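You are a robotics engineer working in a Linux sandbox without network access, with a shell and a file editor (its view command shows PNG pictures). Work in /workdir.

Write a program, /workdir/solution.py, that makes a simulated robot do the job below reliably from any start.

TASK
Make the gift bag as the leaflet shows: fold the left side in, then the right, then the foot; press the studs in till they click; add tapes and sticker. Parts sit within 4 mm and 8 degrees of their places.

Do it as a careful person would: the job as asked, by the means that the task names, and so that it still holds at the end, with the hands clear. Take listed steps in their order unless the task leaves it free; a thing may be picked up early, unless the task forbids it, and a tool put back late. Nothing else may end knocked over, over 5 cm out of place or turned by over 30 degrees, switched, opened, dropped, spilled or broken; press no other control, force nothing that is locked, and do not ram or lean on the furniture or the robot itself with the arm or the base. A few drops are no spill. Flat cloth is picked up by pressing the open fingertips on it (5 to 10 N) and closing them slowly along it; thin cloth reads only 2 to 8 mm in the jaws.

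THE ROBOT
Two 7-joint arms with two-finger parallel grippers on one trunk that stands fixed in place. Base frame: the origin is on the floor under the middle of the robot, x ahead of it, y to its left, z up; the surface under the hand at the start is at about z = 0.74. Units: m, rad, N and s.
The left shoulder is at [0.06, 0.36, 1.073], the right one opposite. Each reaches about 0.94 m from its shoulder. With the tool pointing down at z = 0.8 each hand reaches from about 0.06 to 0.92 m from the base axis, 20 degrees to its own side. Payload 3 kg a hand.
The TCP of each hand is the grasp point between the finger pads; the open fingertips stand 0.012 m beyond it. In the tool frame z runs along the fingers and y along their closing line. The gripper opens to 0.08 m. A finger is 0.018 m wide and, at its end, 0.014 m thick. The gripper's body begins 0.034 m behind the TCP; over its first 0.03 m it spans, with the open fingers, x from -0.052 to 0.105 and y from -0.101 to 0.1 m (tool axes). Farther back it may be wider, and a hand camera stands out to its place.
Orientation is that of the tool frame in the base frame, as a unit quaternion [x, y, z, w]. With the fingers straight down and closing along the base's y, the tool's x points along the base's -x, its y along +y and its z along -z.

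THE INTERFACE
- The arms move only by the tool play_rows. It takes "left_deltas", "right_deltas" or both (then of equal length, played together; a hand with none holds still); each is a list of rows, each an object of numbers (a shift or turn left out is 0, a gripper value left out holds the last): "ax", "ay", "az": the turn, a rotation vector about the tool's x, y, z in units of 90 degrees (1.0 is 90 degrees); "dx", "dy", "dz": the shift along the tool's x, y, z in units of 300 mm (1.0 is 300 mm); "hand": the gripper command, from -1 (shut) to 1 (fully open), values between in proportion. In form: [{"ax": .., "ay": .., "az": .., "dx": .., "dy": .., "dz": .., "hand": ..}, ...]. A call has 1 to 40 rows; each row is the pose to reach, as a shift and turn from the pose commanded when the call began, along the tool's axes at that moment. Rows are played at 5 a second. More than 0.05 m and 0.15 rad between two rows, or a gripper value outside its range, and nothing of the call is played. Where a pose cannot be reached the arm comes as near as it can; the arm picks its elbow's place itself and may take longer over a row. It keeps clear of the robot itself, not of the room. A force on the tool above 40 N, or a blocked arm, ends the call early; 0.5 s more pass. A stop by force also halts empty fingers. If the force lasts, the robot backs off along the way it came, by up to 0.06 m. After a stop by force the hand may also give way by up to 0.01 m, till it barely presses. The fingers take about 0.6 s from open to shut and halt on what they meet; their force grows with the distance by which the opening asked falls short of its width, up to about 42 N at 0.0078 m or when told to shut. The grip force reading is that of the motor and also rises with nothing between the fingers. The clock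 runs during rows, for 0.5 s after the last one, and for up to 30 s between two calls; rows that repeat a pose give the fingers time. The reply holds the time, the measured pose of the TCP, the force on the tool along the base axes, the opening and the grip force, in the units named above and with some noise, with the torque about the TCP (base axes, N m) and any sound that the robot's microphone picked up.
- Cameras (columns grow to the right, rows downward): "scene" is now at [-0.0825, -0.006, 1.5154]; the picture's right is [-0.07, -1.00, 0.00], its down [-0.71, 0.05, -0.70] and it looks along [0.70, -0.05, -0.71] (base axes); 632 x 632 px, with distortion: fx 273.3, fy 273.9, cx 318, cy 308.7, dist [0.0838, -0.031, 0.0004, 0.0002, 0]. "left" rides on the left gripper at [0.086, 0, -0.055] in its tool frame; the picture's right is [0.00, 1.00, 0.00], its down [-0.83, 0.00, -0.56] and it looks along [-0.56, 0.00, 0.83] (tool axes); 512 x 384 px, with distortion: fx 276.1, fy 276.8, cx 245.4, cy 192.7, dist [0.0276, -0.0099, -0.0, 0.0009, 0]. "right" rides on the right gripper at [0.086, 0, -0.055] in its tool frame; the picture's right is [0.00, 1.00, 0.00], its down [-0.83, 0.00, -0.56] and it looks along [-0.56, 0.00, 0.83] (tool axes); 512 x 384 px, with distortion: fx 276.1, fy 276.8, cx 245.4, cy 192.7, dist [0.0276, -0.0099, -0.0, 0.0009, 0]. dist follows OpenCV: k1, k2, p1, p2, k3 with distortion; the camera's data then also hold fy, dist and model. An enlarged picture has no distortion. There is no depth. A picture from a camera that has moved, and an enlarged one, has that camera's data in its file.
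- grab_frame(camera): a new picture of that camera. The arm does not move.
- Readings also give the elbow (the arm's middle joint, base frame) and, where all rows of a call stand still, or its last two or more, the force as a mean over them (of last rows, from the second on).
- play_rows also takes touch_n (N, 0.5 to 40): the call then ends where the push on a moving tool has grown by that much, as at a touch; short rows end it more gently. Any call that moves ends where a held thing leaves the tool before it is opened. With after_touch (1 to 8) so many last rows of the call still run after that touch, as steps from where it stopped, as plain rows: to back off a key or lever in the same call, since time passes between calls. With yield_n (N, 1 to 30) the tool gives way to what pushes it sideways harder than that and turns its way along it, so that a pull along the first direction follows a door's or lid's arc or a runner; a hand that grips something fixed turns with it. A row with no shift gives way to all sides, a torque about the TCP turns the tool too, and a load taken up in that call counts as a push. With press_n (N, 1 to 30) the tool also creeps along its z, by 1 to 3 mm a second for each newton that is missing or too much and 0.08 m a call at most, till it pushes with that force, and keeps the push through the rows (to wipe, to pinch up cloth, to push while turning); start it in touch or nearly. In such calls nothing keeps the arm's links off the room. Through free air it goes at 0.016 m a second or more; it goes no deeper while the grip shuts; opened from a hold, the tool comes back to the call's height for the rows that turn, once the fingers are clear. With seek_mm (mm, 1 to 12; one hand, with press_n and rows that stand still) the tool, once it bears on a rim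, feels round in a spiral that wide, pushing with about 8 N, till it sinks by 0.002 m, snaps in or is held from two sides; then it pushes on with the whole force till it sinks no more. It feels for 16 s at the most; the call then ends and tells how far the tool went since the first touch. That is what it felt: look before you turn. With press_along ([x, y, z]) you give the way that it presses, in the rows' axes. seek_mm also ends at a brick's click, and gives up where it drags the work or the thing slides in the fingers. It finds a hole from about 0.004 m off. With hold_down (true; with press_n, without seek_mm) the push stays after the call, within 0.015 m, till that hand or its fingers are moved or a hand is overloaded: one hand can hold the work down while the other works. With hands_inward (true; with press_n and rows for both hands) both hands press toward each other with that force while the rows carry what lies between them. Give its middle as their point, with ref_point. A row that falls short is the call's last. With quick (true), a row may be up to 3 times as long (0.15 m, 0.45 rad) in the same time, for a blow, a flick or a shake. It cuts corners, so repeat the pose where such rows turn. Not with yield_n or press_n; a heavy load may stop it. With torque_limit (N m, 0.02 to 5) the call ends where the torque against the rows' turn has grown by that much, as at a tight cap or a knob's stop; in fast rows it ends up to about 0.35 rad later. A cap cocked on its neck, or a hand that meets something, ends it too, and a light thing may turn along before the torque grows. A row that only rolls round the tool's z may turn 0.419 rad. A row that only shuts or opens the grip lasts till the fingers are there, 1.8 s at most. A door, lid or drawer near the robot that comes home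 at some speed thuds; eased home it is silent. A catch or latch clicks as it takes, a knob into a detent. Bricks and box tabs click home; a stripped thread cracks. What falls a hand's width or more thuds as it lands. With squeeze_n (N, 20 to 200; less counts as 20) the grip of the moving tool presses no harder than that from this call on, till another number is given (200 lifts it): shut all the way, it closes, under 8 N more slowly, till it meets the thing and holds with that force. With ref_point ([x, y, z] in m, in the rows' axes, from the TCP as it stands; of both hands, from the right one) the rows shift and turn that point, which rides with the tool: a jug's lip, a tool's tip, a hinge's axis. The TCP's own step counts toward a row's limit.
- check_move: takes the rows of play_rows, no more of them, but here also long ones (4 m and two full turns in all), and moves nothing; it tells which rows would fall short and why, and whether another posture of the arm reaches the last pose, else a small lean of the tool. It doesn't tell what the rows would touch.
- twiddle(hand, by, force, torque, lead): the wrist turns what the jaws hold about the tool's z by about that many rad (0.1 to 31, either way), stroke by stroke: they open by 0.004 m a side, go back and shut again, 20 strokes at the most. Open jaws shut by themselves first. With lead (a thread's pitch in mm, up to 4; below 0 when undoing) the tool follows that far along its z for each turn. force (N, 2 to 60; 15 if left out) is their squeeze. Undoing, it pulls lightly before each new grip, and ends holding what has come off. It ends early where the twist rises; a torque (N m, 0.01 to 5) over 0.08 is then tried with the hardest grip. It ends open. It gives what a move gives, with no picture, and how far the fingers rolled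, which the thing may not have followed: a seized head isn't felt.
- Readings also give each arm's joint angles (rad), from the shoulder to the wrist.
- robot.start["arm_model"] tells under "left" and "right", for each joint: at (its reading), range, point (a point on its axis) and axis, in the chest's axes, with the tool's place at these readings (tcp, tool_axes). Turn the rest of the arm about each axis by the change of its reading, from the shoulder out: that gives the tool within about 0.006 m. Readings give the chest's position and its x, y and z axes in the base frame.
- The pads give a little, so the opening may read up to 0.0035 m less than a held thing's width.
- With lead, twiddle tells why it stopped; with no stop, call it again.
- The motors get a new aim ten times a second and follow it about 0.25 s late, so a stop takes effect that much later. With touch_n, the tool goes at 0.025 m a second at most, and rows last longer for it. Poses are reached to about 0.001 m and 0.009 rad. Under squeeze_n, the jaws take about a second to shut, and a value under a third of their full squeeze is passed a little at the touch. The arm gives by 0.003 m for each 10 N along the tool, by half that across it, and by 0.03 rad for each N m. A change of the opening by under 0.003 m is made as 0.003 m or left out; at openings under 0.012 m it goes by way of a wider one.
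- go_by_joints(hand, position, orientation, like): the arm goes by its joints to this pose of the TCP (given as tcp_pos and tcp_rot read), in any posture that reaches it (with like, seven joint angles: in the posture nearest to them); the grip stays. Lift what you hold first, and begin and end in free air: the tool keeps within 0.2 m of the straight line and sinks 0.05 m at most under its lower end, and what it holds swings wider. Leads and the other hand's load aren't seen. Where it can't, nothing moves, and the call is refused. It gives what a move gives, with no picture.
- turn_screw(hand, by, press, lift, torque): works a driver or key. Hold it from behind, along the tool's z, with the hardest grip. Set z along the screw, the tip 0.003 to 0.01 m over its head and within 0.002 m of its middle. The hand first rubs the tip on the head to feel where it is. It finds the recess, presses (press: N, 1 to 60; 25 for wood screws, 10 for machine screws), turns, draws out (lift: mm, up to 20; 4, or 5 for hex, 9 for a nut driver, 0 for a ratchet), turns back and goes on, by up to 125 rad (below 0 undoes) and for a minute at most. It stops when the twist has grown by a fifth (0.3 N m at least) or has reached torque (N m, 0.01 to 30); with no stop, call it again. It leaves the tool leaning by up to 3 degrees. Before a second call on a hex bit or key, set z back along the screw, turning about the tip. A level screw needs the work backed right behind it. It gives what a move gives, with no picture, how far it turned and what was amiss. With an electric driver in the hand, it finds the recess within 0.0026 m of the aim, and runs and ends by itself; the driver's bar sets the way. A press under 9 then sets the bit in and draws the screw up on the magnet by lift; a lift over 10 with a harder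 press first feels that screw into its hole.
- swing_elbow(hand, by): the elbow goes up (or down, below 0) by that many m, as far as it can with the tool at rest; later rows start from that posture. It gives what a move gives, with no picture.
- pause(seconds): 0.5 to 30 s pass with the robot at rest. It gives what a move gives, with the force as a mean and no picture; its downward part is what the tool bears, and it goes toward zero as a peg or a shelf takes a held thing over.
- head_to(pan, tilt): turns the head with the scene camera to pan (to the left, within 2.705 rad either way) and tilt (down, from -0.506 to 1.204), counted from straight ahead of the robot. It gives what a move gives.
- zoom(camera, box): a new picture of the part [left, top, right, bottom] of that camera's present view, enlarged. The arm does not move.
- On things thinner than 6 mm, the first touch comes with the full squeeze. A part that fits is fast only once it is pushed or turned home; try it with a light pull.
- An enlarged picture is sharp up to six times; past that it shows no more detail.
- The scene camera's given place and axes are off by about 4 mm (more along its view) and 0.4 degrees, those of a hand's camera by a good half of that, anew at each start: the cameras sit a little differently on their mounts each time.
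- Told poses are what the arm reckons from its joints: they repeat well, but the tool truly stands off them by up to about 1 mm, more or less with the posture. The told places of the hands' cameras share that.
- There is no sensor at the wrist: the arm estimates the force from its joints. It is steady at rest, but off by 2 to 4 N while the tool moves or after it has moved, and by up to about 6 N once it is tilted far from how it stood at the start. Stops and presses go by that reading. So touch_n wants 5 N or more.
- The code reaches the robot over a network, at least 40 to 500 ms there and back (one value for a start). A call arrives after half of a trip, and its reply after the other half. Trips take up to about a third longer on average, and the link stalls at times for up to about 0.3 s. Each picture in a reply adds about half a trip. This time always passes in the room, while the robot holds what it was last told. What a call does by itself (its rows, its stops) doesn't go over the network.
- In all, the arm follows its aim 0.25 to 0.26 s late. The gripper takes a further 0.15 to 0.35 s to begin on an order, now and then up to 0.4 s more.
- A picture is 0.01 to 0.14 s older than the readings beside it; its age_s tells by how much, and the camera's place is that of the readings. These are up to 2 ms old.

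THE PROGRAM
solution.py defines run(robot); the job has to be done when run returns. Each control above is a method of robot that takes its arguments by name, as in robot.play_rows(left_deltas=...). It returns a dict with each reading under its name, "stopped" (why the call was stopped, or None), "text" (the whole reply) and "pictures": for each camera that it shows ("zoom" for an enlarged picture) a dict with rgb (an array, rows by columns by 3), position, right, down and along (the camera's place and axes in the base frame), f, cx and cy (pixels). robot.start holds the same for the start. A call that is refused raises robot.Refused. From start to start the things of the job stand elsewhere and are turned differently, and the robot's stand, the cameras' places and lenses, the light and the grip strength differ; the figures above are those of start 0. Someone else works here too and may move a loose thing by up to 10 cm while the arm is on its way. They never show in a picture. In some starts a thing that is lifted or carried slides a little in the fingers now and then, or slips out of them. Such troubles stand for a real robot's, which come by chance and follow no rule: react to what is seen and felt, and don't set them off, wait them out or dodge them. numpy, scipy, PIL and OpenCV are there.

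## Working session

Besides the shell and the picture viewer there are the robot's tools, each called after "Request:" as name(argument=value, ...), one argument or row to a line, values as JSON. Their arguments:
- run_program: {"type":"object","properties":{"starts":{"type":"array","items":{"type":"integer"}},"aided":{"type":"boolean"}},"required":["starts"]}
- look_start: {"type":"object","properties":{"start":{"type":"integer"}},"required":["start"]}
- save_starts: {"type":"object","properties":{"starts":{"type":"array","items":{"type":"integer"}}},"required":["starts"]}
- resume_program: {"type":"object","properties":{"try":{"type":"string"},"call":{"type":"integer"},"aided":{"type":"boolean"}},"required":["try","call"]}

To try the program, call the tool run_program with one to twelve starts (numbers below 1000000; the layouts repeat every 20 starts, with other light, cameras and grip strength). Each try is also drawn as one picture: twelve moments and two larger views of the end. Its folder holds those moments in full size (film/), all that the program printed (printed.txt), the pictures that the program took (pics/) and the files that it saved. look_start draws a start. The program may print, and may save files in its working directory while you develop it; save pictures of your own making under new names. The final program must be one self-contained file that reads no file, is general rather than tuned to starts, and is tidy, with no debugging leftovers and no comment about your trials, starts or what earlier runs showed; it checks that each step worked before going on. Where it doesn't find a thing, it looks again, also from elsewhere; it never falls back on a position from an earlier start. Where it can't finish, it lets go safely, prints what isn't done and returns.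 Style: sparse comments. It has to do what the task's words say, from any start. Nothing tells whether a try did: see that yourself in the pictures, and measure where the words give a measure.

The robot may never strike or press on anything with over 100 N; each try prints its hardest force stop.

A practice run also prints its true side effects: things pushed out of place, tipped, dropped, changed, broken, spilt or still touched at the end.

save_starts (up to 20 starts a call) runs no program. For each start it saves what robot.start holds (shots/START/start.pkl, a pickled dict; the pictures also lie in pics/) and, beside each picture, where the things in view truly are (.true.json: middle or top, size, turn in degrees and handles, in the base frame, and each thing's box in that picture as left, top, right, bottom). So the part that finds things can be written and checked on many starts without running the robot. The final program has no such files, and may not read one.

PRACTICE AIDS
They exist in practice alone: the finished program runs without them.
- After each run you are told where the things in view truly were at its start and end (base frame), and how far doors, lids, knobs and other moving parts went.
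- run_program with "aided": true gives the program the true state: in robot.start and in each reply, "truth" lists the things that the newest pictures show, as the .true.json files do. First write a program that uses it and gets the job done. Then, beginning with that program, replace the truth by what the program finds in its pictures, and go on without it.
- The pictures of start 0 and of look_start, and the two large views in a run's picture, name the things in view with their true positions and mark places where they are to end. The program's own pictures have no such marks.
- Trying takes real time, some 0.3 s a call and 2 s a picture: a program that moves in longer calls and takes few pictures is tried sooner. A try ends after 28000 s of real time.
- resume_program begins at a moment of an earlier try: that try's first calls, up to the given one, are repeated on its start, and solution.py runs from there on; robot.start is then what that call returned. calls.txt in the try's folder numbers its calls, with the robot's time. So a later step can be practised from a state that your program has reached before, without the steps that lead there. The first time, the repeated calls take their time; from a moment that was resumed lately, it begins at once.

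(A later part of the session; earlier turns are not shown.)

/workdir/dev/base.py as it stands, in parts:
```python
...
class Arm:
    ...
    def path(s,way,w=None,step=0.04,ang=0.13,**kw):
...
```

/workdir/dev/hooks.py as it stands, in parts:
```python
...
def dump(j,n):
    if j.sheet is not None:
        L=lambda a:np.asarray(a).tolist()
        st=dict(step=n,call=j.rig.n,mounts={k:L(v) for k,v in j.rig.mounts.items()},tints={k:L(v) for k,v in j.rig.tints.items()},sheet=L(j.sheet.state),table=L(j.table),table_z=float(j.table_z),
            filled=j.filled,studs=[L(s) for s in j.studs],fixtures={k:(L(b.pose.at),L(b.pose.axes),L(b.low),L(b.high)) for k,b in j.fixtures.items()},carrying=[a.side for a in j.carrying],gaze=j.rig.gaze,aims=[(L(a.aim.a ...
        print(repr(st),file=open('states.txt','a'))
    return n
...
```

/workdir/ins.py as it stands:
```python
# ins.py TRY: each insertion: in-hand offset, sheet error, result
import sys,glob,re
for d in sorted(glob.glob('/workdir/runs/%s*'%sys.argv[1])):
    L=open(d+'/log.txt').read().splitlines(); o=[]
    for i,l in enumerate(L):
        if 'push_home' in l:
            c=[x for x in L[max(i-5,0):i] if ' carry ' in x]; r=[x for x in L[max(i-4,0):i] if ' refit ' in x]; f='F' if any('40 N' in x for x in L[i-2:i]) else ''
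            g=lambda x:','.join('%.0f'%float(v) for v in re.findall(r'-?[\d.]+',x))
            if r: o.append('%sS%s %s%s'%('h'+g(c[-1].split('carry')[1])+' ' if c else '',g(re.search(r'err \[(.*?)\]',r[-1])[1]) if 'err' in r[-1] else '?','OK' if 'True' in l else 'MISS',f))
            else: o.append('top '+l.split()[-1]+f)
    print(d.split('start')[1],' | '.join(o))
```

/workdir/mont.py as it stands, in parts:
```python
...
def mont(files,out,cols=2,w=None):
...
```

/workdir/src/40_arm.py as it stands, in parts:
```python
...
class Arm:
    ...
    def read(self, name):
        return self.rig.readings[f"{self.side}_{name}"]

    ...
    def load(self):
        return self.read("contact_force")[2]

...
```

```bash
cd /workdir; cat src/60_fold.py src/80_tapes.py; cat dev/hooks.py
```

```text
# ---------------------------------------------------------------- folding

HOLD_WIDTH, LEAN = 0.05, rad(35)
LOW_EDGE, HIGH_EDGE = (-0.009, 0, TIP), (0.009, 0, TIP)
# The fingertip's way round a fold line: degrees and distance.
SIDE_SWEEP = ((8, 0.105), (10, 0.082), (25, 0.078), (45, 0.075), (70, 0.065), (90, 0.055), (110, 0.045), (130, 0.035), (145, 0.03))
FOOT_SWEEP = ((13, 0.055), (20, 0.036), (40, 0.034), (70, 0.032), (90, 0.03), (110, 0.028), (130, 0.025), (145, 0.024))
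# For each flap: where the other hand holds, where along the fold line the fingers go, their opening, and how far inside the line they crease.
FOLDS = (((0.06, 0.02, 0.0), (0.0, -0.03), 0.05, 0.004),
         ((-0.055, -0.03, 0.001), (0.0, 0.02), 0.05, 0.0035),
         ((0.01, 0.02, 0.002), (-0.02, 0.0), 0.03, 0.0037))
FOLDED = rad([160, 160, 154])


class Folder(Tidier):
    def turn_plan(self, corner, angle):
        """Pushing a side flap's edge near a corner swings the sheet round a point on its far side."""
        sheet = self.sheet
        pivot = sheet.centre - 0.115 * unit(sheet.at(0.145 * corner[0], HALF_V * corner[1]) - sheet.centre)
        start = sheet.at(0.145 * corner[0], (HALF_V + 0.012) * corner[1], 0.008)
        angles = np.linspace(-0.05 * np.sign(angle), angle, 2 + int(abs(angle) / 0.12))
        fingers = [placing(Z * TIP, pointing(), pivot + turn(Z * a) @ (start - pivot)) for a in angles]
        sheets = [sheet.moved(pivot + turn(Z * a) @ (sheet.centre - pivot), sheet.yaw + a) for a in np.linspace(0, angle, 4)]
        arm = max(self.rig.arms, key=lambda arm: min(map(arm.slack, fingers)))
        supports = np.array([state.centre + 0.04 * heading(k * np.pi / 2) for state in sheets for k in range(4)])
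        return sheets, [(arm, pose, 0.0) for pose in fingers], supports

    def square_up(self):
        """Turns the open sheet till its foot faces the robot."""
        for _ in range(14):
            error = wrap(-np.pi / 2 - self.sheet.yaw)
            if abs(error) < rad(8):
                return
            angle = np.clip(error, -0.62, 0.62)
            corner = min(((side, -side * np.sign(angle)) for side in (-1, 1)),
                         key=lambda corner: self.free_shift(self.fixed(), *self.turn_plan(corner, angle))[1])
            self.make_room(lambda: self.turn_plan(corner, angle))
            sheets, hands, _ = self.turn_plan(corner, angle)
            arm, fingers = hands[0][0], [pose for _, pose, _ in hands]
            self.travel(arm, fingers[0] + Z * 0.1, 0.0)
            arm.move(fingers[0] + Z * 0.03)
            arm.move(*fingers, step=0.012)
            arm.move(fingers[-2], fingers[-2] + Z * 0.08, step=0.02)
            self.sheet = sheets[-1]
            self.survey()
        raise Trouble("the sheet won't turn")

    def fold_plan(self, flap):
        """The holding and the folding arm, the pose in which the one holds, and the other's poses up to the crease."""
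        sheet = self.sheet
        spot, along, _, inset = FOLDS[flap]
        holder, folder = (self.left, self.right) if flap == RIGHT_FLAP else (self.right, self.left)
        hold = placing(LOW_EDGE, pointing(azimuth(-holder.sign * sheet.u), LEAN), sheet.at(*spot))
        hinge, out = sheet.hinge(flap)
        hinge = hinge + sheet.u * along[0] + sheet.v * along[1] + Z * 0.001
        axes = pointing(azimuth(out), LEAN)
        sweep = [placing(HIGH_EDGE, axes, hinge + distance * (out * np.cos(rad(angle)) + Z * np.sin(rad(angle))))
                 for angle, distance in (FOOT_SWEEP if flap == FOOT_FLAP else SIDE_SWEEP)]
        sweep += [placing(LOW_EDGE, axes, hinge - out * reach + Z * height) for reach, height in ((0.01, 0.0055), (inset, 0.0))]
        return holder, folder, hold, sweep

    def fold_needs(self, flap):
        holder, folder, hold, sweep = self.fold_plan(flap)
        hands = [(holder, hold, HOLD_WIDTH)] + [(folder, pose, FOLDS[flap][2]) for pose in sweep[:2] + sweep[-1:]]
        return [self.sheet], hands, self.sheet.points(3, 0.9 * Sheet.PANEL)

    def fold(self, flap):
        """One hand holds the panel while the other sweeps the flap over and creases it."""
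        self.make_room(lambda: self.fold_needs(flap))
        holder, folder, hold, sweep = self.fold_plan(flap)
        out = self.sheet.hinge(flap)[1]
        back = {holder: -holder.sign * self.sheet.u * 0.06 + Z * 0.11, folder: out * 0.01 + Z * 0.11}
        self.rig.travel({holder: hold + back[holder], folder: sweep[0] + back[folder]}, self.everything(), self.table_z + 0.13,
                        {holder: HOLD_WIDTH, folder: FOLDS[flap][2]})
        self.refit([self.picture(arm.side) for arm in (holder, folder)])
        _, _, hold, sweep = self.fold_plan(flap)
        holder.move(hold + Z * 0.02)
        holder.press(hold, 14.0)
        self.confirm_sheet(folder)
        self.unsure_flap = flap
        folder.move(sweep[0] + Z * 0.03)
        folder.move(*sweep[:-1], step=0.008)
        folder.press(sweep[-1], 25.0)
        self.rig.call("pause", seconds=1.0)
        self.sheet = self.sheet.bent(flap, rad(174))
        for arm, away in ((folder, out * 0.08), (holder, back[holder])):
            arm.move(arm.aim + Z * 0.02, step=0.01)
            arm.move(arm.aim + away * (1, 1, 0) + Z * 0.09)

    def is_folded(self, flap):
        """Looks at how a flap lies; at the foot, whose rise the head can't see, from the side."""
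        self.survey()
        if flap == FOOT_FLAP and self.sheet.angles[flap] > 0.85:
            views = list(self.looks(self.left, self.sheet.at(0, -0.06), 0.26, (-0.9, 0.9), width=WIDE))
            self.sheet = self.sheet.bent(flap, rad(166))
            self.refit(views)
            angle = foot_angle(views, self.sheet) if len(views) == 2 else None
            self.sheet = self.sheet.bent(flap, angle or rad(100))
        self.unsure_flap = None
        return self.sheet.angles[flap] > FOLDED[flap]


# ---------------------------------------------------------------- the tapes and the sticker

PINCH = (0, 0, 0.016)
# While a strip is laid, its pinched joint goes round its far end: degrees of the strip and of the hand's roll.
LAY_SWEEP = ((64, 28), (55, 24), (46, 12), (32, 8), (21, 10), (11, 12))
BAG_TOP = 0.0033
PEEL_WIDTH, PEEL_ROLL, FIRST_GAP = 0.04, rad(40), 0.013


class BagMaker(StudSetter):
    def label_on_rack(self, label):
        if "tape holder" not in self.fixtures:
            raise Trouble("the tape holder isn't to be seen")
        rack = self.fixtures["tape holder"].pose
        score, pose = find_label(self.overview, label, rack.world((-0.02, 0, RACK_TOP)), azimuth(rack.axes[:, 0]), 0.08, 0.001)
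        if score < 0.15:
            raise Trouble(f"no {label[0]} is on the holder")
        return pose

    @staticmethod
    def pinching(label, pose, angle, width):
        """The pose in which the lower pad bears a strip's free end, bent up till it makes that angle with the fingers."""
        tab, axes = label[2] / 3, pointing(azimuth(pose.axes[:, 1]), roll=PEEL_ROLL)
        shut = placing(PINCH, axes, pose.world((-tab / 2, 0, 0)))
        return shut + axes @ (0, tab * np.sin(rad(angle)) - width / 2, tab * (1 - np.cos(rad(angle))))

    def beneath(self, label, pose):
        """The pose from which the lower pad rises under a strip's free end; any shove along the strip would unstick it."""
        rise = label[2] / 3 * (np.cos(PEEL_ROLL) - np.sin(rad(20))) / np.sin(PEEL_ROLL)
        return self.pinching(label, pose, 20, PEEL_WIDTH) + Z * -(rise + 0.004)

    def lay_poses(self, label, joint, free):
        """The hand's way for a strip whose last `free` metres hang from a joint, a pose in the tool's axes."""
        _, _, length, _, v = label
        return [placing(joint.at, pointing(self.sheet.yaw + np.pi / 2, roll=rad(roll)) @ joint.axes.T,
                        self.sheet.at(length / 2 - 0.99 * free * np.cos(rad(angle)), v, BAG_TOP + 0.99 * free * np.sin(rad(angle))))
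                for angle, roll in LAY_SWEEP]

    def pinning(self, label, slack=0.0):
        """The pose and the opening in which the outer finger bears on a strip's far end and the inner one keeps it taut."""
        _, _, length, _, v = label
        width, roll = 2 * length / 3 - 0.0205 + 1.5 * slack, rad(-14)
        spot = self.sheet.at((width + 0.014) * np.cos(roll) - length / 6 - 0.0055 - slack, v, BAG_TOP)
        return placing((0, -width / 2 - 0.014, TIP), pointing(self.sheet.yaw + np.pi / 2, roll=roll), spot), width

    def label_needs(self, label):
        sheet, poses = self.sheet, self.lay_poses(label, Pose(PINCH, np.eye(3)), 2 * label[2] / 3)
        supports = np.array([sheet.at(u, v) for u in (-0.05, 0.07) for v in (min(label[4], 0.0) - 0.035, 0.09)])
        needs = [[sheet], [(self.right, pose, 0.05) for pose in (poses[0], poses[3], poses[-1], self.pinning(label)[0])], supports]
        if self.right not in self.carrying:
            needs.append(surface(hand_boxes(self.beneath(label, self.label_on_rack(label)), PEEL_WIDTH), 0.02))
        return needs

    def peel(self, label):
        """Pinches the free end of a strip and peels it off the holder."""
        self.survey()
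        self.make_room(lambda: self.label_needs(label))
        arm, pose = self.right, self.label_on_rack(label)
        yaw = azimuth(pose.axes[:, 1])
        for view in self.looks(arm, pose.at, 0.2, (yaw, yaw - 1.2), width=PEEL_WIDTH):
            score, pose = find_label(view, label, pose.at, yaw - np.pi / 2, 0.02, 0.0004)
            if score > 0.2:
                break
        else:
            raise Trouble(f"the {label[0]} isn't where it was")
        under = self.beneath(label, pose)
        outside = under + pose.axes[:, 0] * -0.005
        self.travel(arm, outside + outside.axes[:, 2] * -0.035, PEEL_WIDTH, 0.08)
        arm.move(outside, step=0.012)
        arm.move(under, self.pinching(label, pose, 20, PEEL_WIDTH), step=0.0025)
        widths = np.linspace(PEEL_WIDTH, 2 * label[2] / 3 * np.sin(rad(20)), 9)
        arm.move(*[self.pinching(label, pose, 20, width) for width in widths], width=widths)
        self.carrying.add(arm)
        arm.move(self.pinching(label, pose, 0, 0.0), width=0.0)
        if arm.width > 0.004:
            self.carrying.clear()
            arm.grip(PEEL_WIDTH)
            arm.move(under, outside, outside + outside.axes[:, 2] * -0.035, step=0.005)
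            raise Trouble(f"the {label[0]} is wedged between the fingers")
        arm.move(*[arm.aim + pose.axes @ (ahead, 0, rise) for ahead, rise in ((0, 0.008), (0.005, 0.02), (0.01, 0.06))], step=0.005)

    def hanging(self, label):
        """Shows a strip to the other hand's camera over bare table. Gives its first free joint and the length beyond."""
        arm, length, cloud, axes = self.right, label[2], self.everything(), pointing(roll=rad(-40))

        def showing(backdrop):
            return placing(0.03 * Z, axes, backdrop + axes[:, 1] * 0.22)

        def room(backdrop):
            return min(np.hypot(*(cloud - backdrop)[:, :2].T).min(), depth_in(self.table, backdrop),
                       clearance(hand_boxes(showing(backdrop), 0.0), cloud))

        pose = showing(max(np.array(list(product(np.arange(0.34, 0.59, 0.04), np.arange(-0.36, 0.0, 0.04), [self.table_z]))), key=room))
        self.travel(arm, pose, 0.0, 0.13)
        watching = placing(CAMERA.world(0.33 * Z), pointing(-np.pi / 2, rad(-16)), pose.world(0.03 * Z))
        self.rig.travel({self.left: watching}, cloud, self.table_z + 0.1, {self.left: WIDE})
        view = self.picture("left", square(pose.world(0.03 * Z), 0.04))
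        plane = Pose(arm.pose.at, arm.pose.axes[:, [2, 0, 1]])
        view.eye = Pose(plane.local(view.eye.at), plane.axes.T @ view.eye.axes)
        score, strip = view.find(view.foreign * view.strip, [label_corners(label)], X * (PINCH[2] + length / 6), 0.0, 0.02, 0.6, 0.0003)
        if score < 0.15:
            self.carrying.clear()
            raise Trouble(f"the {label[0]} isn't in the fingers")
        free = 2 * length / 3 if strip.world(X * -length / 6)[0] > TIP - 0.001 else length / 3
        along, across, _ = strip.world(X * (length / 2 - free))
        return Pose((across, 0, along), turn(Y * azimuth(strip.axes[:, 0]))), free

    def landing_miss(self, label):
        """How far along the bag a strip's far end rests from its place; it slides there till it lies flat."""
        _, _, length, width, v = label
        sheet, miss = self.sheet, 0.0
        view = self.picture("right", square(sheet.at(length / 2, v, BAG_TOP), 0.04))
        for _ in range(2):
            points = np.array([sheet.at(length / 2 + miss, v + part * width, BAG_TOP) for part in np.linspace(-0.4, 0.35, 11)])
            pixels, normals = view.normals(points, points + 0.001 * sheet.v, points - 0.005 * sheet.u)
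            found, good = view.edges(view.strip, pixels, normals, 0.008 * view.scale(points[0]))
            if good.sum() > 4:
                miss += np.median((view.meet(view.rays(found), points[0, 2]) - points)[good] @ sheet.u)
        return miss

    def lay(self, label):
        """Takes a strip, sets its hanging end down and lays the rest after it."""
        arm = self.right
        if label in self.laid:
            return
        if arm not in self.carrying:
            self.peel(label)
        self.make_room(lambda: self.label_needs(label))
        self.refit(list(self.looks(arm, self.sheet.at(0, -0.01), 0.26, [0.0])))
        poses = self.lay_poses(label, *self.hanging(label))
        self.travel(arm, poses[0] + Z * 0.02, low=0.11)
        self.confirm_sheet(arm)
        arm.move(*poses[:4], step=0.004)
        for _ in range(3):
            miss = self.landing_miss(label)
            poses = [pose + self.sheet.u * -miss for pose in poses]
            if abs(miss) < 0.001:
                break
            arm.move(poses[3], step=0.003)
        arm.move(*poses[3:], step=0.003)
        self.carrying.clear()
        self.laid.append(label)
        self.let_go(label)

    def let_go(self, label):
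        """Opens the jaws a little. Then one finger holds the far end down while the other leaves the glue."""
        arm = self.right
        arm.grip(FIRST_GAP)
        # The glued finger either draws the strip and the bag along, or bends the strip open.
        pose, width = self.pinning(label, np.clip(FIRST_GAP / 2 + self.landing_miss(label), 0.0, FIRST_GAP / 2))
        way = between(arm.aim, [pose], 0.004)
        arm.move(*way, *[pose + Z * -depth for depth in (0.002, 0.004, 0.0055)], width=np.linspace(FIRST_GAP, width, len(way) + 1)[1:])
        arm.move(arm.aim, arm.aim + arm.aim.axes[:, 1] * 0.02, step=0.002, width=width + 0.004 * np.arange(1, 11))
        arm.move(arm.aim + Z * 0.05, step=0.004)

    def label_error(self, label):
        """A strip's pose on the bag and how far it is from its place (m, rad), or None if it isn't there."""
        for view in self.looks(self.right, self.sheet.at(0, label[4] / 2), 0.26, (0.0, 1.2), width=WIDE):
            sheet, share = find_sheet(view, [self.sheet], 0.06, 0.24)
            place = sheet.at(0, label[4], 0.003)
            score, pose = find_label(view, label, place, sheet.yaw, 0.025, 0.0005)
            if share > 0.45 and score > 0.2:
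                self.sheet = sheet
                return pose, apart(pose.at, place), abs(wrap(azimuth(pose.axes[:, 0]) - sheet.yaw))
        return None

    def smooth(self, label):
        """Checks where a strip lies and presses it down all along."""
        arm, found = self.right, self.label_error(label)
        if found is None:
            raise Trouble(f"the {label[0]} isn't on the bag")
        pose, offset, twist = found
        spots = [placing(Z * TIP, pointing(azimuth(pose.axes[:, 1])), pose.world((part * label[2] / 3, 0, 0))) for part in (1, 0, -1)]
        self.travel(arm, spots[0] + Z * 0.03, 0.0)
        arm.move(*[spot + Z * height for spot in spots for height in (0.008, -0.004, -0.004, -0.004, 0.008)], step=0.004)
        arm.move(arm.aim + Z * 0.05)
        if offset > 0.004 or twist > rad(8):
            self.flaws.append(f"the {label[0]} lies {1000 * offset:.0f} mm and {deg(twist):.0f} degrees off")

    def finish_flap(self, flap):
        for _ in range(3):
            if self.is_folded(flap):
                return
            if flap == LEFT_FLAP and self.sheet.angles[flap] < 1.0:
                self.square_up()
            self.fold(flap)
        if not self.is_folded(flap):
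            raise Trouble("the flap springs back")

    def recover(self):
        """Lets go safely and gets both hands clear."""
        for arm in self.rig.arms:
            if arm.aim.at[2] < self.table_z + 0.08:
                arm.lift()
        if self.holds_stud():
            self.set_aside(righting=False)
        self.park(self.rig.arms)

    def attempt(self, name, step, *arguments):
        """Tries a step some times, with a fresh look after each setback. Tells whether it was done."""
        for setbacks in range(6):
            try:
                if setbacks:
                    self.recover()
                    self.survey()
                step(*arguments)
                return True
            except Trouble as trouble:
                print(f"{name}: {trouble}")
        return False

    def steps(self):
        yield "finding the sheet", self.calibrate
        for flap, name in enumerate(FLAP_NAMES):
            yield f"folding the {name}", self.finish_flap, flap
        for k, place in enumerate(STUD_PLACES):
            yield f"setting stud {k + 1}", self.set_stud, place
        for label, (verb, step) in product(LABELS, (("laying", self.lay), ("smoothing", self.smooth))):
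            yield f"{verb} the {label[0]}", step, label
        yield "leaving the bag well on the table", self.make_room, lambda: ([self.sheet], [], self.sheet.points(3, 0.8 * Sheet.PANEL))

    def make(self):
        """Does the steps in their order. Gives what isn't done."""
        steps = list(self.steps())
        while steps and self.attempt(*steps[0]):
            steps.pop(0)
        self.attempt("getting clear", self.recover)
        return self.flaws + [step[0] for step in steps]


def run(robot):
    undone = BagMaker(robot).make()
    print("Not done: " + "; ".join(undone) if undone else "The gift bag is made.")


# ---- dev hooks
np.set_printoptions(precision=1,suppress=True,linewidth=200)
import time as _time
LOG=open('log.txt','w')
def log(*a): print(*a,file=LOG,flush=True)
_call=Rig.call
def call(self,name,**k):
    r=_call(self,name,**k); self.n=getattr(self,'n',0)+1
    if name in('grab_frame','zoom') and 'truth' in r:
        self.truth=r['truth']
    if 'clock' in r: self.clock=r['clock']
    odd=[l for l in r['text'].splitlines() if l.startswith('heard') or 'short' in l or 'someone' in l.lower()]
    if odd or r.get('stopped'): log('   !',self.n,odd,r.get('stopped'))
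    return r
Rig.call=call
def T(job,name): return [t for t in getattr(job.rig,'truth',[]) if t['name']==name]
def sheet_err(job):
    t=T(job,'printed sheet'); s=job.sheet
    if not t or s is None: return ''
    an=[(T(job,'printed sheet %s flap'%n) or [{}])[0].get('now') for n in('left','right','foot')]
    return 'S(%.3f %.3f %.0f) err %s %.1f ang %s true %s'%(*s.centre[:2],deg(s.yaw),(s.centre-t[0]['centre']-Z*0.001)*1e3,deg(wrap(s.yaw-rad(t[0]['yaw']))),deg(s.angles).round(),[re.sub(r'[^0-9.]','',str(a))[:5] for a in an])
import re
def hook(cls,name,after=None,before=None):
    f=getattr(cls,name)
    def g(self,*a,**k):
        rig=getattr(self,'rig',self)
        if before: log('%4d %5.0f >%s'%(getattr(rig,'n',0),getattr(rig,'clock',0),name),before(self,*a))
        r=f(self,*a,**k)
        if after: log('%4d %5.0f  %s'%(rig.n,getattr(rig,'clock',0),name),after(self,r,*a))
        return r
    setattr(cls,name,g)
def stud_err(job,r,*a):
    t=T(job,'gold press stud'); o='at %s tilt %.0f az %.0f'%(r.centre*1e3,deg(r.tilt),deg(azimuth(r.axis)))
    if t:
        t=min(t,key=lambda t:apart(np.array(t['centre']),r.centre)); o+=' err %s true tilt %s'%((r.centre-0.002*r.axis-t['centre'])*1e3,t['tilt'])
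    return o
def lab_err(job,r,label):
    o='' if r is None else 'seen %s %.1f'%(job.sheet.local(r[0].at)[:2]*1e3,deg(r[2]))
    t=T(job,'printed sheet')
    if t:
        s=job.sheet.moved(np.array(t[0]['centre']),rad(t[0]['yaw']))
        o+=' true '+str([(s.local(np.array(q['centre']))*1e3,round(q['yaw']-t[0]['yaw'],1)) for q in T(job,'white tape strip')+T(job,'purple sticker') if apart(np.array(q['centre']),s.at(0,label[4]))<0.03])
    return o
hook(Workplace,'survey',lambda j,r:sheet_err(j)+' studs %s fix %d'%([(p[:2]*1e3).round().astype(int).tolist() for p in j.studs],len(j.fixtures)))
hook(Workplace,'calibrate',lambda j,r:sheet_err(j)+' mounts %s'%{k:(v*1e3).round(2).tolist() for k,v in j.rig.mounts.items()})
hook(Workplace,'refit',lambda j,r,*a:sheet_err(j))
hook(Workplace,'free_shift',lambda j,r,*a:'%s cost %.3f room %.3f'%(r[0]*1e3,r[1],r[2]))
hook(Workplace,'drag',before=lambda j,s:s*1e3)
hook(Arm,'press',lambda a,r,t,f:'%s want %.0f load %.1f depth %.1f sunk %.1f'%(a.side,f,a.load,(t.at-a.aim.at)[2]*1e3,(t.at-a.pose.at)[2]*1e3))
hook(Folder,'fold',before=lambda j,f:f)
hook(Tidier,'examine',stud_err)
hook(Tidier,'grasp_plan',lambda j,r,s,*a:'yaw %.0f pitch %.0f at %s room %.4f'%(deg(j.picker.yaw(r[0])),deg(np.arcsin(r[0].axes[2,0])),r[0].local(s.centre)*1e3,r[1]))
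hook(Tidier,'pick',lambda j,r,s:'%s w %.4f'%(j.picker.side,j.picker.width))
hook(Tidier,'set_aside',lambda j,r,*a:'%s pitch %.0f'%(r*1e3,deg(np.arcsin(j.picker.aim.axes[2,0]))))
hook(StudSetter,'push_home',lambda j,r,t:r)
hook(BagMaker,'peel',lambda j,r,l:'w %.4f'%j.right.width)
hook(BagMaker,'label_error',lab_err)
def dump(j,n):
    if j.sheet is not None:
        L=lambda a:np.asarray(a).tolist()
        st=dict(step=n,call=j.rig.n,mounts={k:L(v) for k,v in j.rig.mounts.items()},tints={k:L(v) for k,v in j.rig.tints.items()},sheet=L(j.sheet.state),table=L(j.table),table_z=float(j.table_z),
            filled=j.filled,studs=[L(s) for s in j.studs],fixtures={k:(L(b.pose.at),L(b.pose.axes),L(b.low),L(b.high)) for k,b in j.fixtures.items()},carrying=[a.side for a in j.carrying],gaze=j.rig.gaze,aims=[(L(a.aim.at),L(a.aim.axes)) for a in j.rig.arms])
        print(repr(st),file=open('states.txt','a'))
    return n
hook(BagMaker,'attempt',before=lambda j,n,*a:dump(j,n))
hook(BagMaker,'recover',before=lambda j:'')
hook(BagMaker,'landing_miss',lambda j,r,l:'%.1f %s'%(r*1e3,one(j,l,'') if 'one' in globals() else ''))
hook(BagMaker,'hanging',lambda j,r,l:'x %.1f p %.1f skew %.1f free %.0f'%(r[0].at[0]*1e3,r[0].at[2]*1e3-12,deg(np.arcsin(r[0].axes[0,2])),r[1]*1e3))
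def inhand(j,*a):
    j.rig.picture(j.picker.side); t=[j.picker.pose.local(np.array(t['centre'])) for t in T(j,'gold press stud')]
    return str(min(t,key=np.linalg.norm)*1e3-j.held.centre*1e3-(0,0,2)) if t and j.held else ''
hook(Tidier,'carry',lambda j,r,*a:inhand(j))
```

```bash
cd /workdir; echo 111; python3 ins.py 111; echo 113; python3 ins.py 113; ls runs | tail -12; cat dev/stat.py
```

```text
111
100 S-0,1,0 OK | S0,-1,0 OK | S-0,3,0 OK
110 S-1,0,-0 OK | S1,-2,-0 OK | S-1,2,-0 OK
111 S-2,-0,-0 OK | S-2,-2,-0 OK | S-2,1,-0 OK
112 S-1,0,-0 OK | S-1,-1,-0 OK | S-1,1,-0 OK
113 S2,0,-0 OK | S2,-1,-0 OK | S-2,1,-0 OK
115 S-1,-0,1 OK | S-1,-1,1 OK | S-1,1,1 OK
116 S-1,-0,0 OK | S-0,-1,0 OK | S-0,1,0 OK
117 S0,-0,0 OK | S-0,-2,0 OK
118 S-1,2,0 OK | S-0,-1,0 OK | S-1,2,0 OK
119 S-0,2,-0 OK | S0,-1,-0 OK
121 S3,0,-0 OK | S3,-2,-0 OK | S0,2,-0 OK
83 
113
102 h-0,-0,2 S2,0,0 OK | h-1,-0,0 S3,-2,0 MISS
117 h-1,-0,0 S-0,-0,0 OK | h0,0,0 S-0,-2,0 OK | h-0,0,-1 S-1,1,0 MISS | h1,-0,1 S-1,1,0 OK
119 h-0,0,-2 S-1,1,-0 MISS | h0,0,0 S0,0,-0 OK | h1,-0,0 S-0,-1,-0 MISS | h1,-0,0 S-0,-1,-0 MISS | h2,-0,-1 S2,-1,-0 MISS | h1,-0,0 S2,-0,-0 OK
121 h-0,0,0 S3,0,-0 OK | h-1,-0,-1 S4,-2,-0 MISS | h-0,-0,-1 S3,-2,-0 MISS | h-0,-0,-1 S3,-2,-0 MISS
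123 h-0,0,-1 S0,-1,1 MISS | h2,1,1 S2,-1,1 OK | h1,1,1 S2,-0,1 OK
125 h0,1,0 S1,-3,0 OK | h1,0,0 S2,-2,0 OK | h-1,1,1 S-1,1,0 OK
126 h1,1,1 S-0,-0,0 OK | h1,0,0 S0,-3,0 OK | h1,0,1 S-1,-0,0 OK
127 h-0,1,0 S2,-3,0 OK | h0,1,1 S-0,-2,0 OK | h0,1,1 S-1,1,0 OK
128 h-0,1,-1 S3,0,1 MISS | h0,0,-1 S2,-0,1 MISS | h-0,0,-0 S3,-0,1 MISS
83 h-0,0,-0 S2,-1,0 OK | h0,1,-1 S2,-2,0 MISS | h-0,1,-0 S2,-2,0 OK
112_start119
112_start121
113_start102
113_start117
113_start119
113_start121
113_start123
113_start125
113_start126
113_start127
113_start128
113_start83
def one(j,label,tag):
    j.rig.picture('right'); t=T(j,'printed sheet')
    if not t: return tag+' no sheet'
    t=t[0]; s=j.sheet.moved(np.array(t['centre']),rad(t['yaw']))
    q=min(T(j,'white tape strip')+T(j,'purple sticker'),key=lambda q:apart(np.array(q['centre']),s.at(0,label[4])))
    return '%s b%s %s %d/%d |'%(tag,(j.sheet.local(s.centre)[:2]*1e3).round().astype(int),(s.local(np.array(q['centre']))*1e3-(0,label[4]*1e3,0)).round().astype(int),q['yaw']-t['yaw'],q['tilt'])
_lg=BagMaker.let_go; _mv=Arm.move
def lg(s,l):
    out=[]
    def mv(a,*w,**k):
        out.append(one(s,l,'%.0fN'%a.load)); _mv(a,*w,**k)
    Arm.move=mv
    try: _lg(s,l)
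    finally: Arm.move=_mv
    log('ST',*out,one(s,l,'up'))
BagMaker.let_go=lg
```

```bash
cd /workdir; grep -n -B3 -A3 "push_home" runs/113_start128/log.txt | cut -c1-220 | head -60; ls runs/113_start128/pics | head -100 | tr '\n' ' '
```

```text
95- 285   460  pick left w 0.0127
96- 286   465  carry [-0.5  0.7 -0.7]
97- 288   465  refit S(0.681 0.031 -91) err [3.4 0.1 0.6] 0.4 ang [179. 179. 165.] true ['179.8', '180.1', '166.9']
98: 297   476  push_home False
99- 303   484  examine at [591.3  36.2 756.7] tilt 0 az 0 err [-0.7 -0.8  1.7] true tilt 11
100- 303   484 >recover 
101- 306   488  survey S(0.684 0.034 -91) err [ 2.8 -1.   0.6] 0.6 ang [180. 180. 165.] true ['', '', ''] studs [[594, 35], [829, 283], [765, 326]] fix 3
--
111- 334   537  pick left w 0.0124
112- 335   542  carry [ 0.3  0.  -0.9]
113- 337   542  refit S(0.683 0.033 -91) err [ 2.4 -0.3  0.6] 0.0 ang [180. 180. 165.] true ['179.3', '179.4', '166.8']
114: 346   552  push_home False
115- 352   560  examine at [589.6  37.7 755.9] tilt 16 az 162 err [ 0.1 -0.5  2. ] true tilt 11
116- 352   560 >recover 
117- 355   564  survey S(0.685 0.035 -91) err [ 3.1 -1.1  0.7] 0.7 ang [180. 180. 165.] true ['', '', ''] studs [[592, 36], [828, 282]] fix 3
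--
127- 383   613  pick left w 0.0124
128- 384   618  carry [-0.5  0.4 -0.3]
129- 386   618  refit S(0.684 0.034 -91) err [ 2.9 -0.4  0.7] 0.6 ang [180. 180. 165.] true ['179.3', '179.4', '166.8']
130: 395   628  push_home False
131- 401   636  examine at [590.4  41.9 756.8] tilt 13 az 144 err [-0.2 -0.3  2.8] true tilt 11
132- 401   636 >recover 
133- 405   641  survey S(0.686 0.038 -92) err [ 2.9 -0.6  0.7] 0.3 ang [180. 180. 165.] true ['', '', ''] studs [[593, 40]] fix 3
000_left.json 000_left.png 000_right.json 000_right.png 000_scene.json 000_scene.png 003_scene.json 003_scene.png 004_zoom.json 004_zoom.png 005_zoom.json 005_zoom.png 006_zoom.json 006_zoom.png 009_left.json 009_left.png 011_left.json 011_left.png 014_left.json 014_left.png 018_right.json 018_right.png 020_right.json 020_right.png 023_right.json 023_right.png 026_zoom.json 026_zoom.png 027_zoom.json 027_zoom.png 030_left.json 030_left.png 046_zoom.json 046_zoom.png 047_zoom.json 047_zoom.png 056_zoom.json 056_zoom.png 057_zoom.json 057_zoom.png 060_right.json 060_right.png 076_zoom.json 076_zoom.png 077_zoom.json 077_zoom.png 085_zoom.json 085_zoom.png 086_zoom.json 086_zoom.png 089_right.json 089_right.png 105_zoom.json 105_zoom.png 106_zoom.json 106_zoom.png 114_zoom.json 114_zoom.png 115_zoom.json 115_zoom.png 119_right.json 119_right.png 131_zoom.json 131_zoom.png 132_zoom.json 132_zoom.png 140_zoom.json 140_zoom.png 141_zoom.json 141_zoom.png 143_left.json 143_left.png 156_zoom.json 156_zoom.png 157_zoom.json 157_zoom.png 165_zoom.json 165_zoom.png 166_zoom.json 166_zoom.png 168_right.json 168_right.png 182_zoom.json 182_zoom.png 183_zoom.json 183_zoom.png 186_right.json 186_right.png 187_left.json 187_left.png 198_left.json 198_left.png 220_zoom.json 220_zoom.png 221_zoom.json 221_zoom.png 222_zoom.json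 222_zoom.png 223_zoom.json 223_zoom.png 
```

```bash
cd /workdir; ls runs/113_start128/pics | grep png | tail -42 | tr '\n' ' '; echo; grep -n "refit\|calibrate" runs/113_start128/log.txt | cut -c1-330
```

```text
493_left.png 495_left.png 497_left.png 499_left.png 501_left.png 503_left.png 505_zoom.png 506_zoom.png 508_zoom.png 509_zoom.png 511_left.png 513_left.png 515_left.png 517_left.png 519_left.png 521_left.png 523_left.png 526_left.png 528_left.png 530_left.png 532_left.png 534_left.png 536_left.png 538_left.png 540_zoom.png 541_zoom.png 542_zoom.png 543_zoom.png 545_left.png 548_left.png 550_left.png 552_left.png 554_left.png 556_left.png 558_left.png 560_left.png 562_left.png 564_left.png 567_left.png 569_left.png 571_left.png 573_left.png 
3:  19    32  calibrate S(0.716 0.027 85) err [ 0.7 -0.2  0.6] 0.1 ang [20. 19. 31.] true ['19.5', '19.5', '32.0'] mounts {'left': [1.04, -0.05, 0.57, -1.91, 0.31, -1.08], 'right': [-1.07, 3.04, -0.76, -1.92, -2.19, 2.54], 'scene': [0.26, -0.99, -2.52, -2.84, -2.51, -4.61]}
11:  24    47  refit S(0.716 0.026 85) err [ 1.3 -0.9  0.5] 0.3 ang [20. 20. 32.] true ['19.5', '19.5', '32.0']
21:  47    88  refit S(0.605 0.024 50) err [0.2 0.7 0.5] 0.5 ang [19. 19. 30.] true ['18.8', '19.5', '32.0']
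31:  70   129  refit S(0.680 -0.046 15) err [ 0.5 -0.4  0.5] 0.0 ang [19. 19. 30.] true ['18.7', '18.7', '32.0']
41:  95   172  refit S(0.614 0.034 -20) err [ 0.4 -0.1  0.5] 0.4 ang [20. 18. 32.] true ['18.9', '18.3', '32.0']
51: 116   212  refit S(0.617 0.032 -58) err [-0.3  0.2  0.5] -0.1 ang [19. 19. 33.] true ['19.3', '18.1', '32.0']
60: 138   252  refit S(0.654 0.036 -89) err [-0.3  0.2  0.5] 0.6 ang [19. 19. 33.] true ['18.3', '18.6', '32.0']
64: 155   277  refit S(0.676 -0.064 -91) err [0.2 0.1 0.5] 0.1 ang [19. 19. 33.] true ['18.2', '19.3', '32.0']
74: 191   325  refit S(0.676 -0.064 -91) err [-0.6  0.9  0.5] 0.2 ang [173.  19.  32.] true ['173.8', '19.3', '32.0']
78: 208   349  refit S(0.676 0.032 -91) err [-1.  -0.   0.5] 0.2 ang [171.  19.  31.] true ['173.9', '19.3', '32.0']
86: 242   397  refit S(0.678 0.033 -91) err [-0.5 -0.4  0.6] 0.3 ang [175. 174.  31.] true ['175.1', '173.8', '32.0']
90: 275   444  refit S(0.679 0.031 -91) err [0.8 0.3 0.6] 0.2 ang [179. 179. 165.] true ['179.8', '180.1', '166.9']
97: 288   465  refit S(0.681 0.031 -91) err [3.4 0.1 0.6] 0.4 ang [179. 179. 165.] true ['179.8', '180.1', '166.9']
113: 337   542  refit S(0.683 0.033 -91) err [ 2.4 -0.3  0.6] 0.0 ang [180. 180. 165.] true ['179.3', '179.4', '166.8']
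129: 386   618  refit S(0.684 0.034 -91) err [ 2.9 -0.4  0.7] 0.6 ang [180. 180. 165.] true ['179.3', '179.4', '166.8']
```

```bash
cd /workdir; cat mont.py picio.py; python3 - <<'E'
import glob,json,re
d='runs/113_start128'
print([l for l in open(d+'/calls.txt').read().splitlines()[305:345]])
E
```

```text
import sys,cv2,numpy as np
def mont(files,out,cols=2,w=None):
    ims=[cv2.imread(f) if isinstance(f,str) else f for f in files]
    if w: ims=[cv2.resize(i,(w,int(i.shape[0]*w/i.shape[1])),interpolation=cv2.INTER_AREA if w<i.shape[1] else cv2.INTER_CUBIC) for i in ims]
    H=max(i.shape[0] for i in ims);W=max(i.shape[1] for i in ims)
    rows=(len(ims)+cols-1)//cols
    o=np.zeros((rows*H,cols*W,3),np.uint8)
    for k,i in enumerate(ims):
        o[k//cols*H:k//cols*H+i.shape[0],k%cols*W:k%cols*W+i.shape[1]]=i
    cv2.imwrite(out,o)
if __name__=='__main__':
    mont(sys.argv[4:],sys.argv[1],int(sys.argv[2]),int(sys.argv[3]) or None)
import json,cv2,numpy as np
def load(path):
    j=json.load(open(path[:-4]+'.json'))
    p={k:(np.array(v) if isinstance(v,list) else v) for k,v in j.items()}
    p['rgb']=cv2.imread(path)[:,:,::-1].copy(); return p
['306 489.8 s zoom', '307 493.6 s play_rows', '308 493.6 s zoom', '309 496.8 s play_rows', '310 496.9 s zoom', '311 500.0 s play_rows', '312 500.1 s grab_frame', '313 501.4 s play_rows', '314 503.2 s play_rows', '315 504.4 s play_rows', '316 506.0 s play_rows', '317 511.2 s play_rows', '318 511.3 s grab_frame', '319 513.0 s play_rows', '320 514.7 s play_rows', '321 516.3 s play_rows', '322 519.2 s play_rows', '323 519.3 s zoom', '324 521.5 s zoom', '325 524.8 s play_rows', '326 524.9 s zoom', '327 528.1 s play_rows', '328 528.2 s zoom', '329 531.4 s play_rows', '330 531.5 s grab_frame', '331 532.6 s play_rows', '332 534.5 s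 play_rows', '333 535.7 s play_rows', '334 536.7 s play_rows', '335 541.8 s play_rows', '336 542.0 s grab_frame', '337 542.1 s grab_frame', '338 544.1 s play_rows', '339 545.7 s play_rows', '340 546.5 s play_rows', '341 547.3 s play_rows', '342 548.1 s play_rows', '343 548.9 s play_rows', '344 549.7 s play_rows', '345 550.5 s play_rows']
```

```bash
cd /workdir; ls runs/113_start128/pics | grep png | awk -F_ '$1>=280 && $1<=350' | tr '\n' ' '; python3 mont.py /tmp/a.png 2 768 runs/113_start128/pics/288_left.png runs/113_start128/pics/290_left.png 2>&1 | tail -1
```

```text
280_right.png 281_left.png 292_left.png 310_zoom.png 311_zoom.png 313_left.png 316_left.png 318_zoom.png 320_zoom.png 322_left.png 328_left.png 329_left.png 343_zoom.png 345_zoom.png 347_zoom.png 348_zoom.png AttributeError: 'NoneType' object has no attribute 'shape'
```

```bash
cd /workdir; python3 mont.py /tmp/a.png 2 768 runs/113_start128/pics/316_left.png runs/113_start128/pics/329_left.png
```

```text
(no output)
```

View /tmp/a.png

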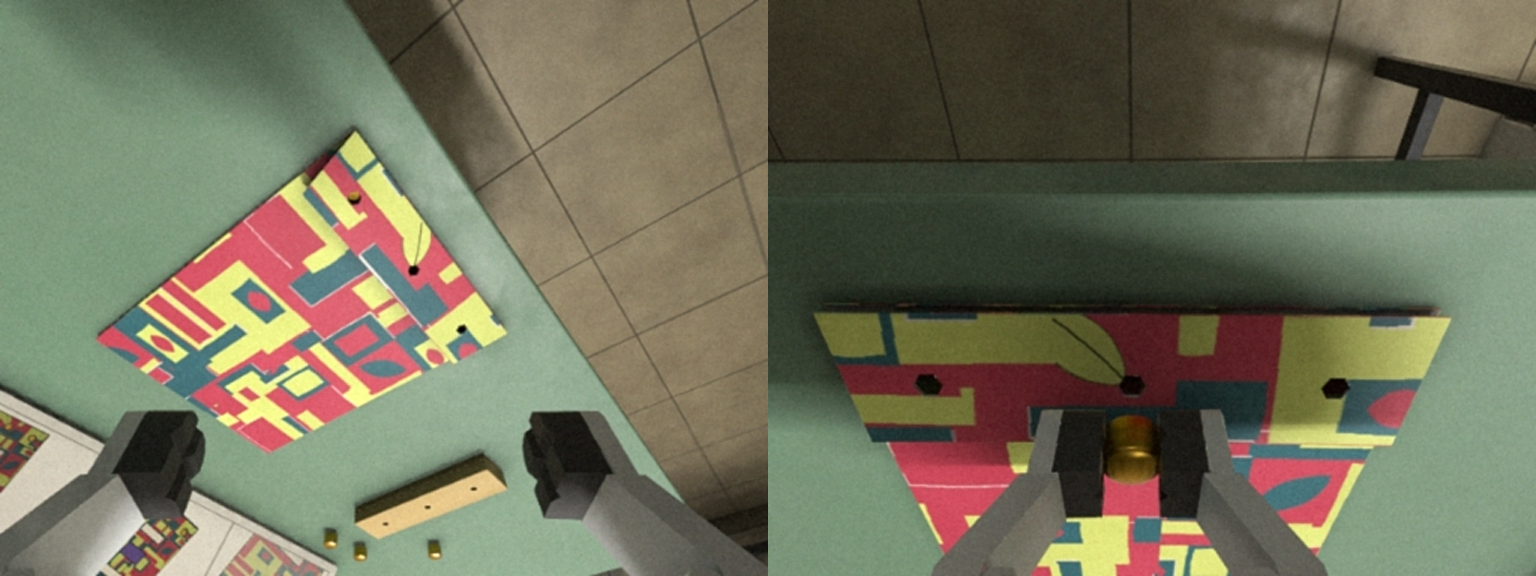

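```bash
cd /workdir; cat runs/113_start128/pics/329_left.json | head -c 900; echo; cat > /tmp/low.py <<'E'
import glob,json,sys,numpy as np
sys.path.insert(0,'/workdir')
out=[]
for d in sorted(glob.glob('/workdir/runs/111*')+glob.glob('/workdir/runs/113*')+glob.glob('/workdir/runs/108*')):
    fs=[]
    for f in sorted(glob.glob(d+'/pics/*_left.json')):
        j=json.load(open(f))
        if 0.825<j['position'][2]<0.84 and j['along'][0]>0.5 and abs(j['along'][2]+0.8265)<0.02: fs.append(f[:-5]+'.png')
    print(d.split('/')[-1],[f.split('/')[-1][:3] for f in fs]); out+=fs
json.dump(out,open('/tmp/low.json','w'))
E
python3 /tmp/low.py
```

```text
{"position": [0.5031, 0.0333, 0.8298], "right": [0.0072, 1.0, -0.0044], "down": [0.8277, -0.0035, 0.5611], "along": [0.5611, -0.0077, -0.8277], "f": 276.1, "cx": 245.4, "cy": 192.7, "fy": 276.8, "dist": [0.0276, -0.0099, -0.0, 0.0009, 0], "model": "radial", "age_s": 0.027}
108_start100 []
108_start102 []
108_start83 []
108_start85 []
108_start86 []
108_start88 []
108_start90 []
108_start91 []
108_start92 []
108_start97 []
108_start98 []
108_start99 []
111_start100 ['235', '255', '277']
111_start110 ['184', '205', '224']
111_start111 ['195', '216', '237']
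111_start112 ['218', '239', '261']
111_start113 ['159', '182', '201']
111_start115 ['212', '232', '252']
111_start116 ['208', '229', '249']
111_start117 ['212', '232']
111_start118 ['223', '242']
111_start119 ['287', '337']
111_start121 ['218', '238', '258']
111_start83 []
113_start102 ['220', '221', '240', '241']
113_start117 ['199', '200', '222', '223', '287', '288', '338', '339']
113_start119 ['335', '336', '387', '388', '440', '441']
113_start121 ['226', '227', '248', '249', '314', '315', '388', '389']
113_start123 ['325', '326', '346', '347']
113_start125 ['198', '199', '217', '218', '239', '240']
113_start126 ['278', '279', '298', '299', '368', '369']
113_start127 ['237', '238', '323', '324', '343', '344']
113_start128 ['328', '329', '380', '381', '432', '433']
113_start83 ['309', '310', '397', '398']
```

```bash
cd /workdir; python3 - <<'E'
import json,cv2,numpy as np
from mont import mont
fs=json.load(open('/tmp/low.json'))
fs=[f for f in fs if '111_' in f][:30]
ims=[cv2.imread(f)[190:330,140:350] for f in fs]
mont(ims,'/tmp/a.png',6,260)
E
```

```text
(no output)
```

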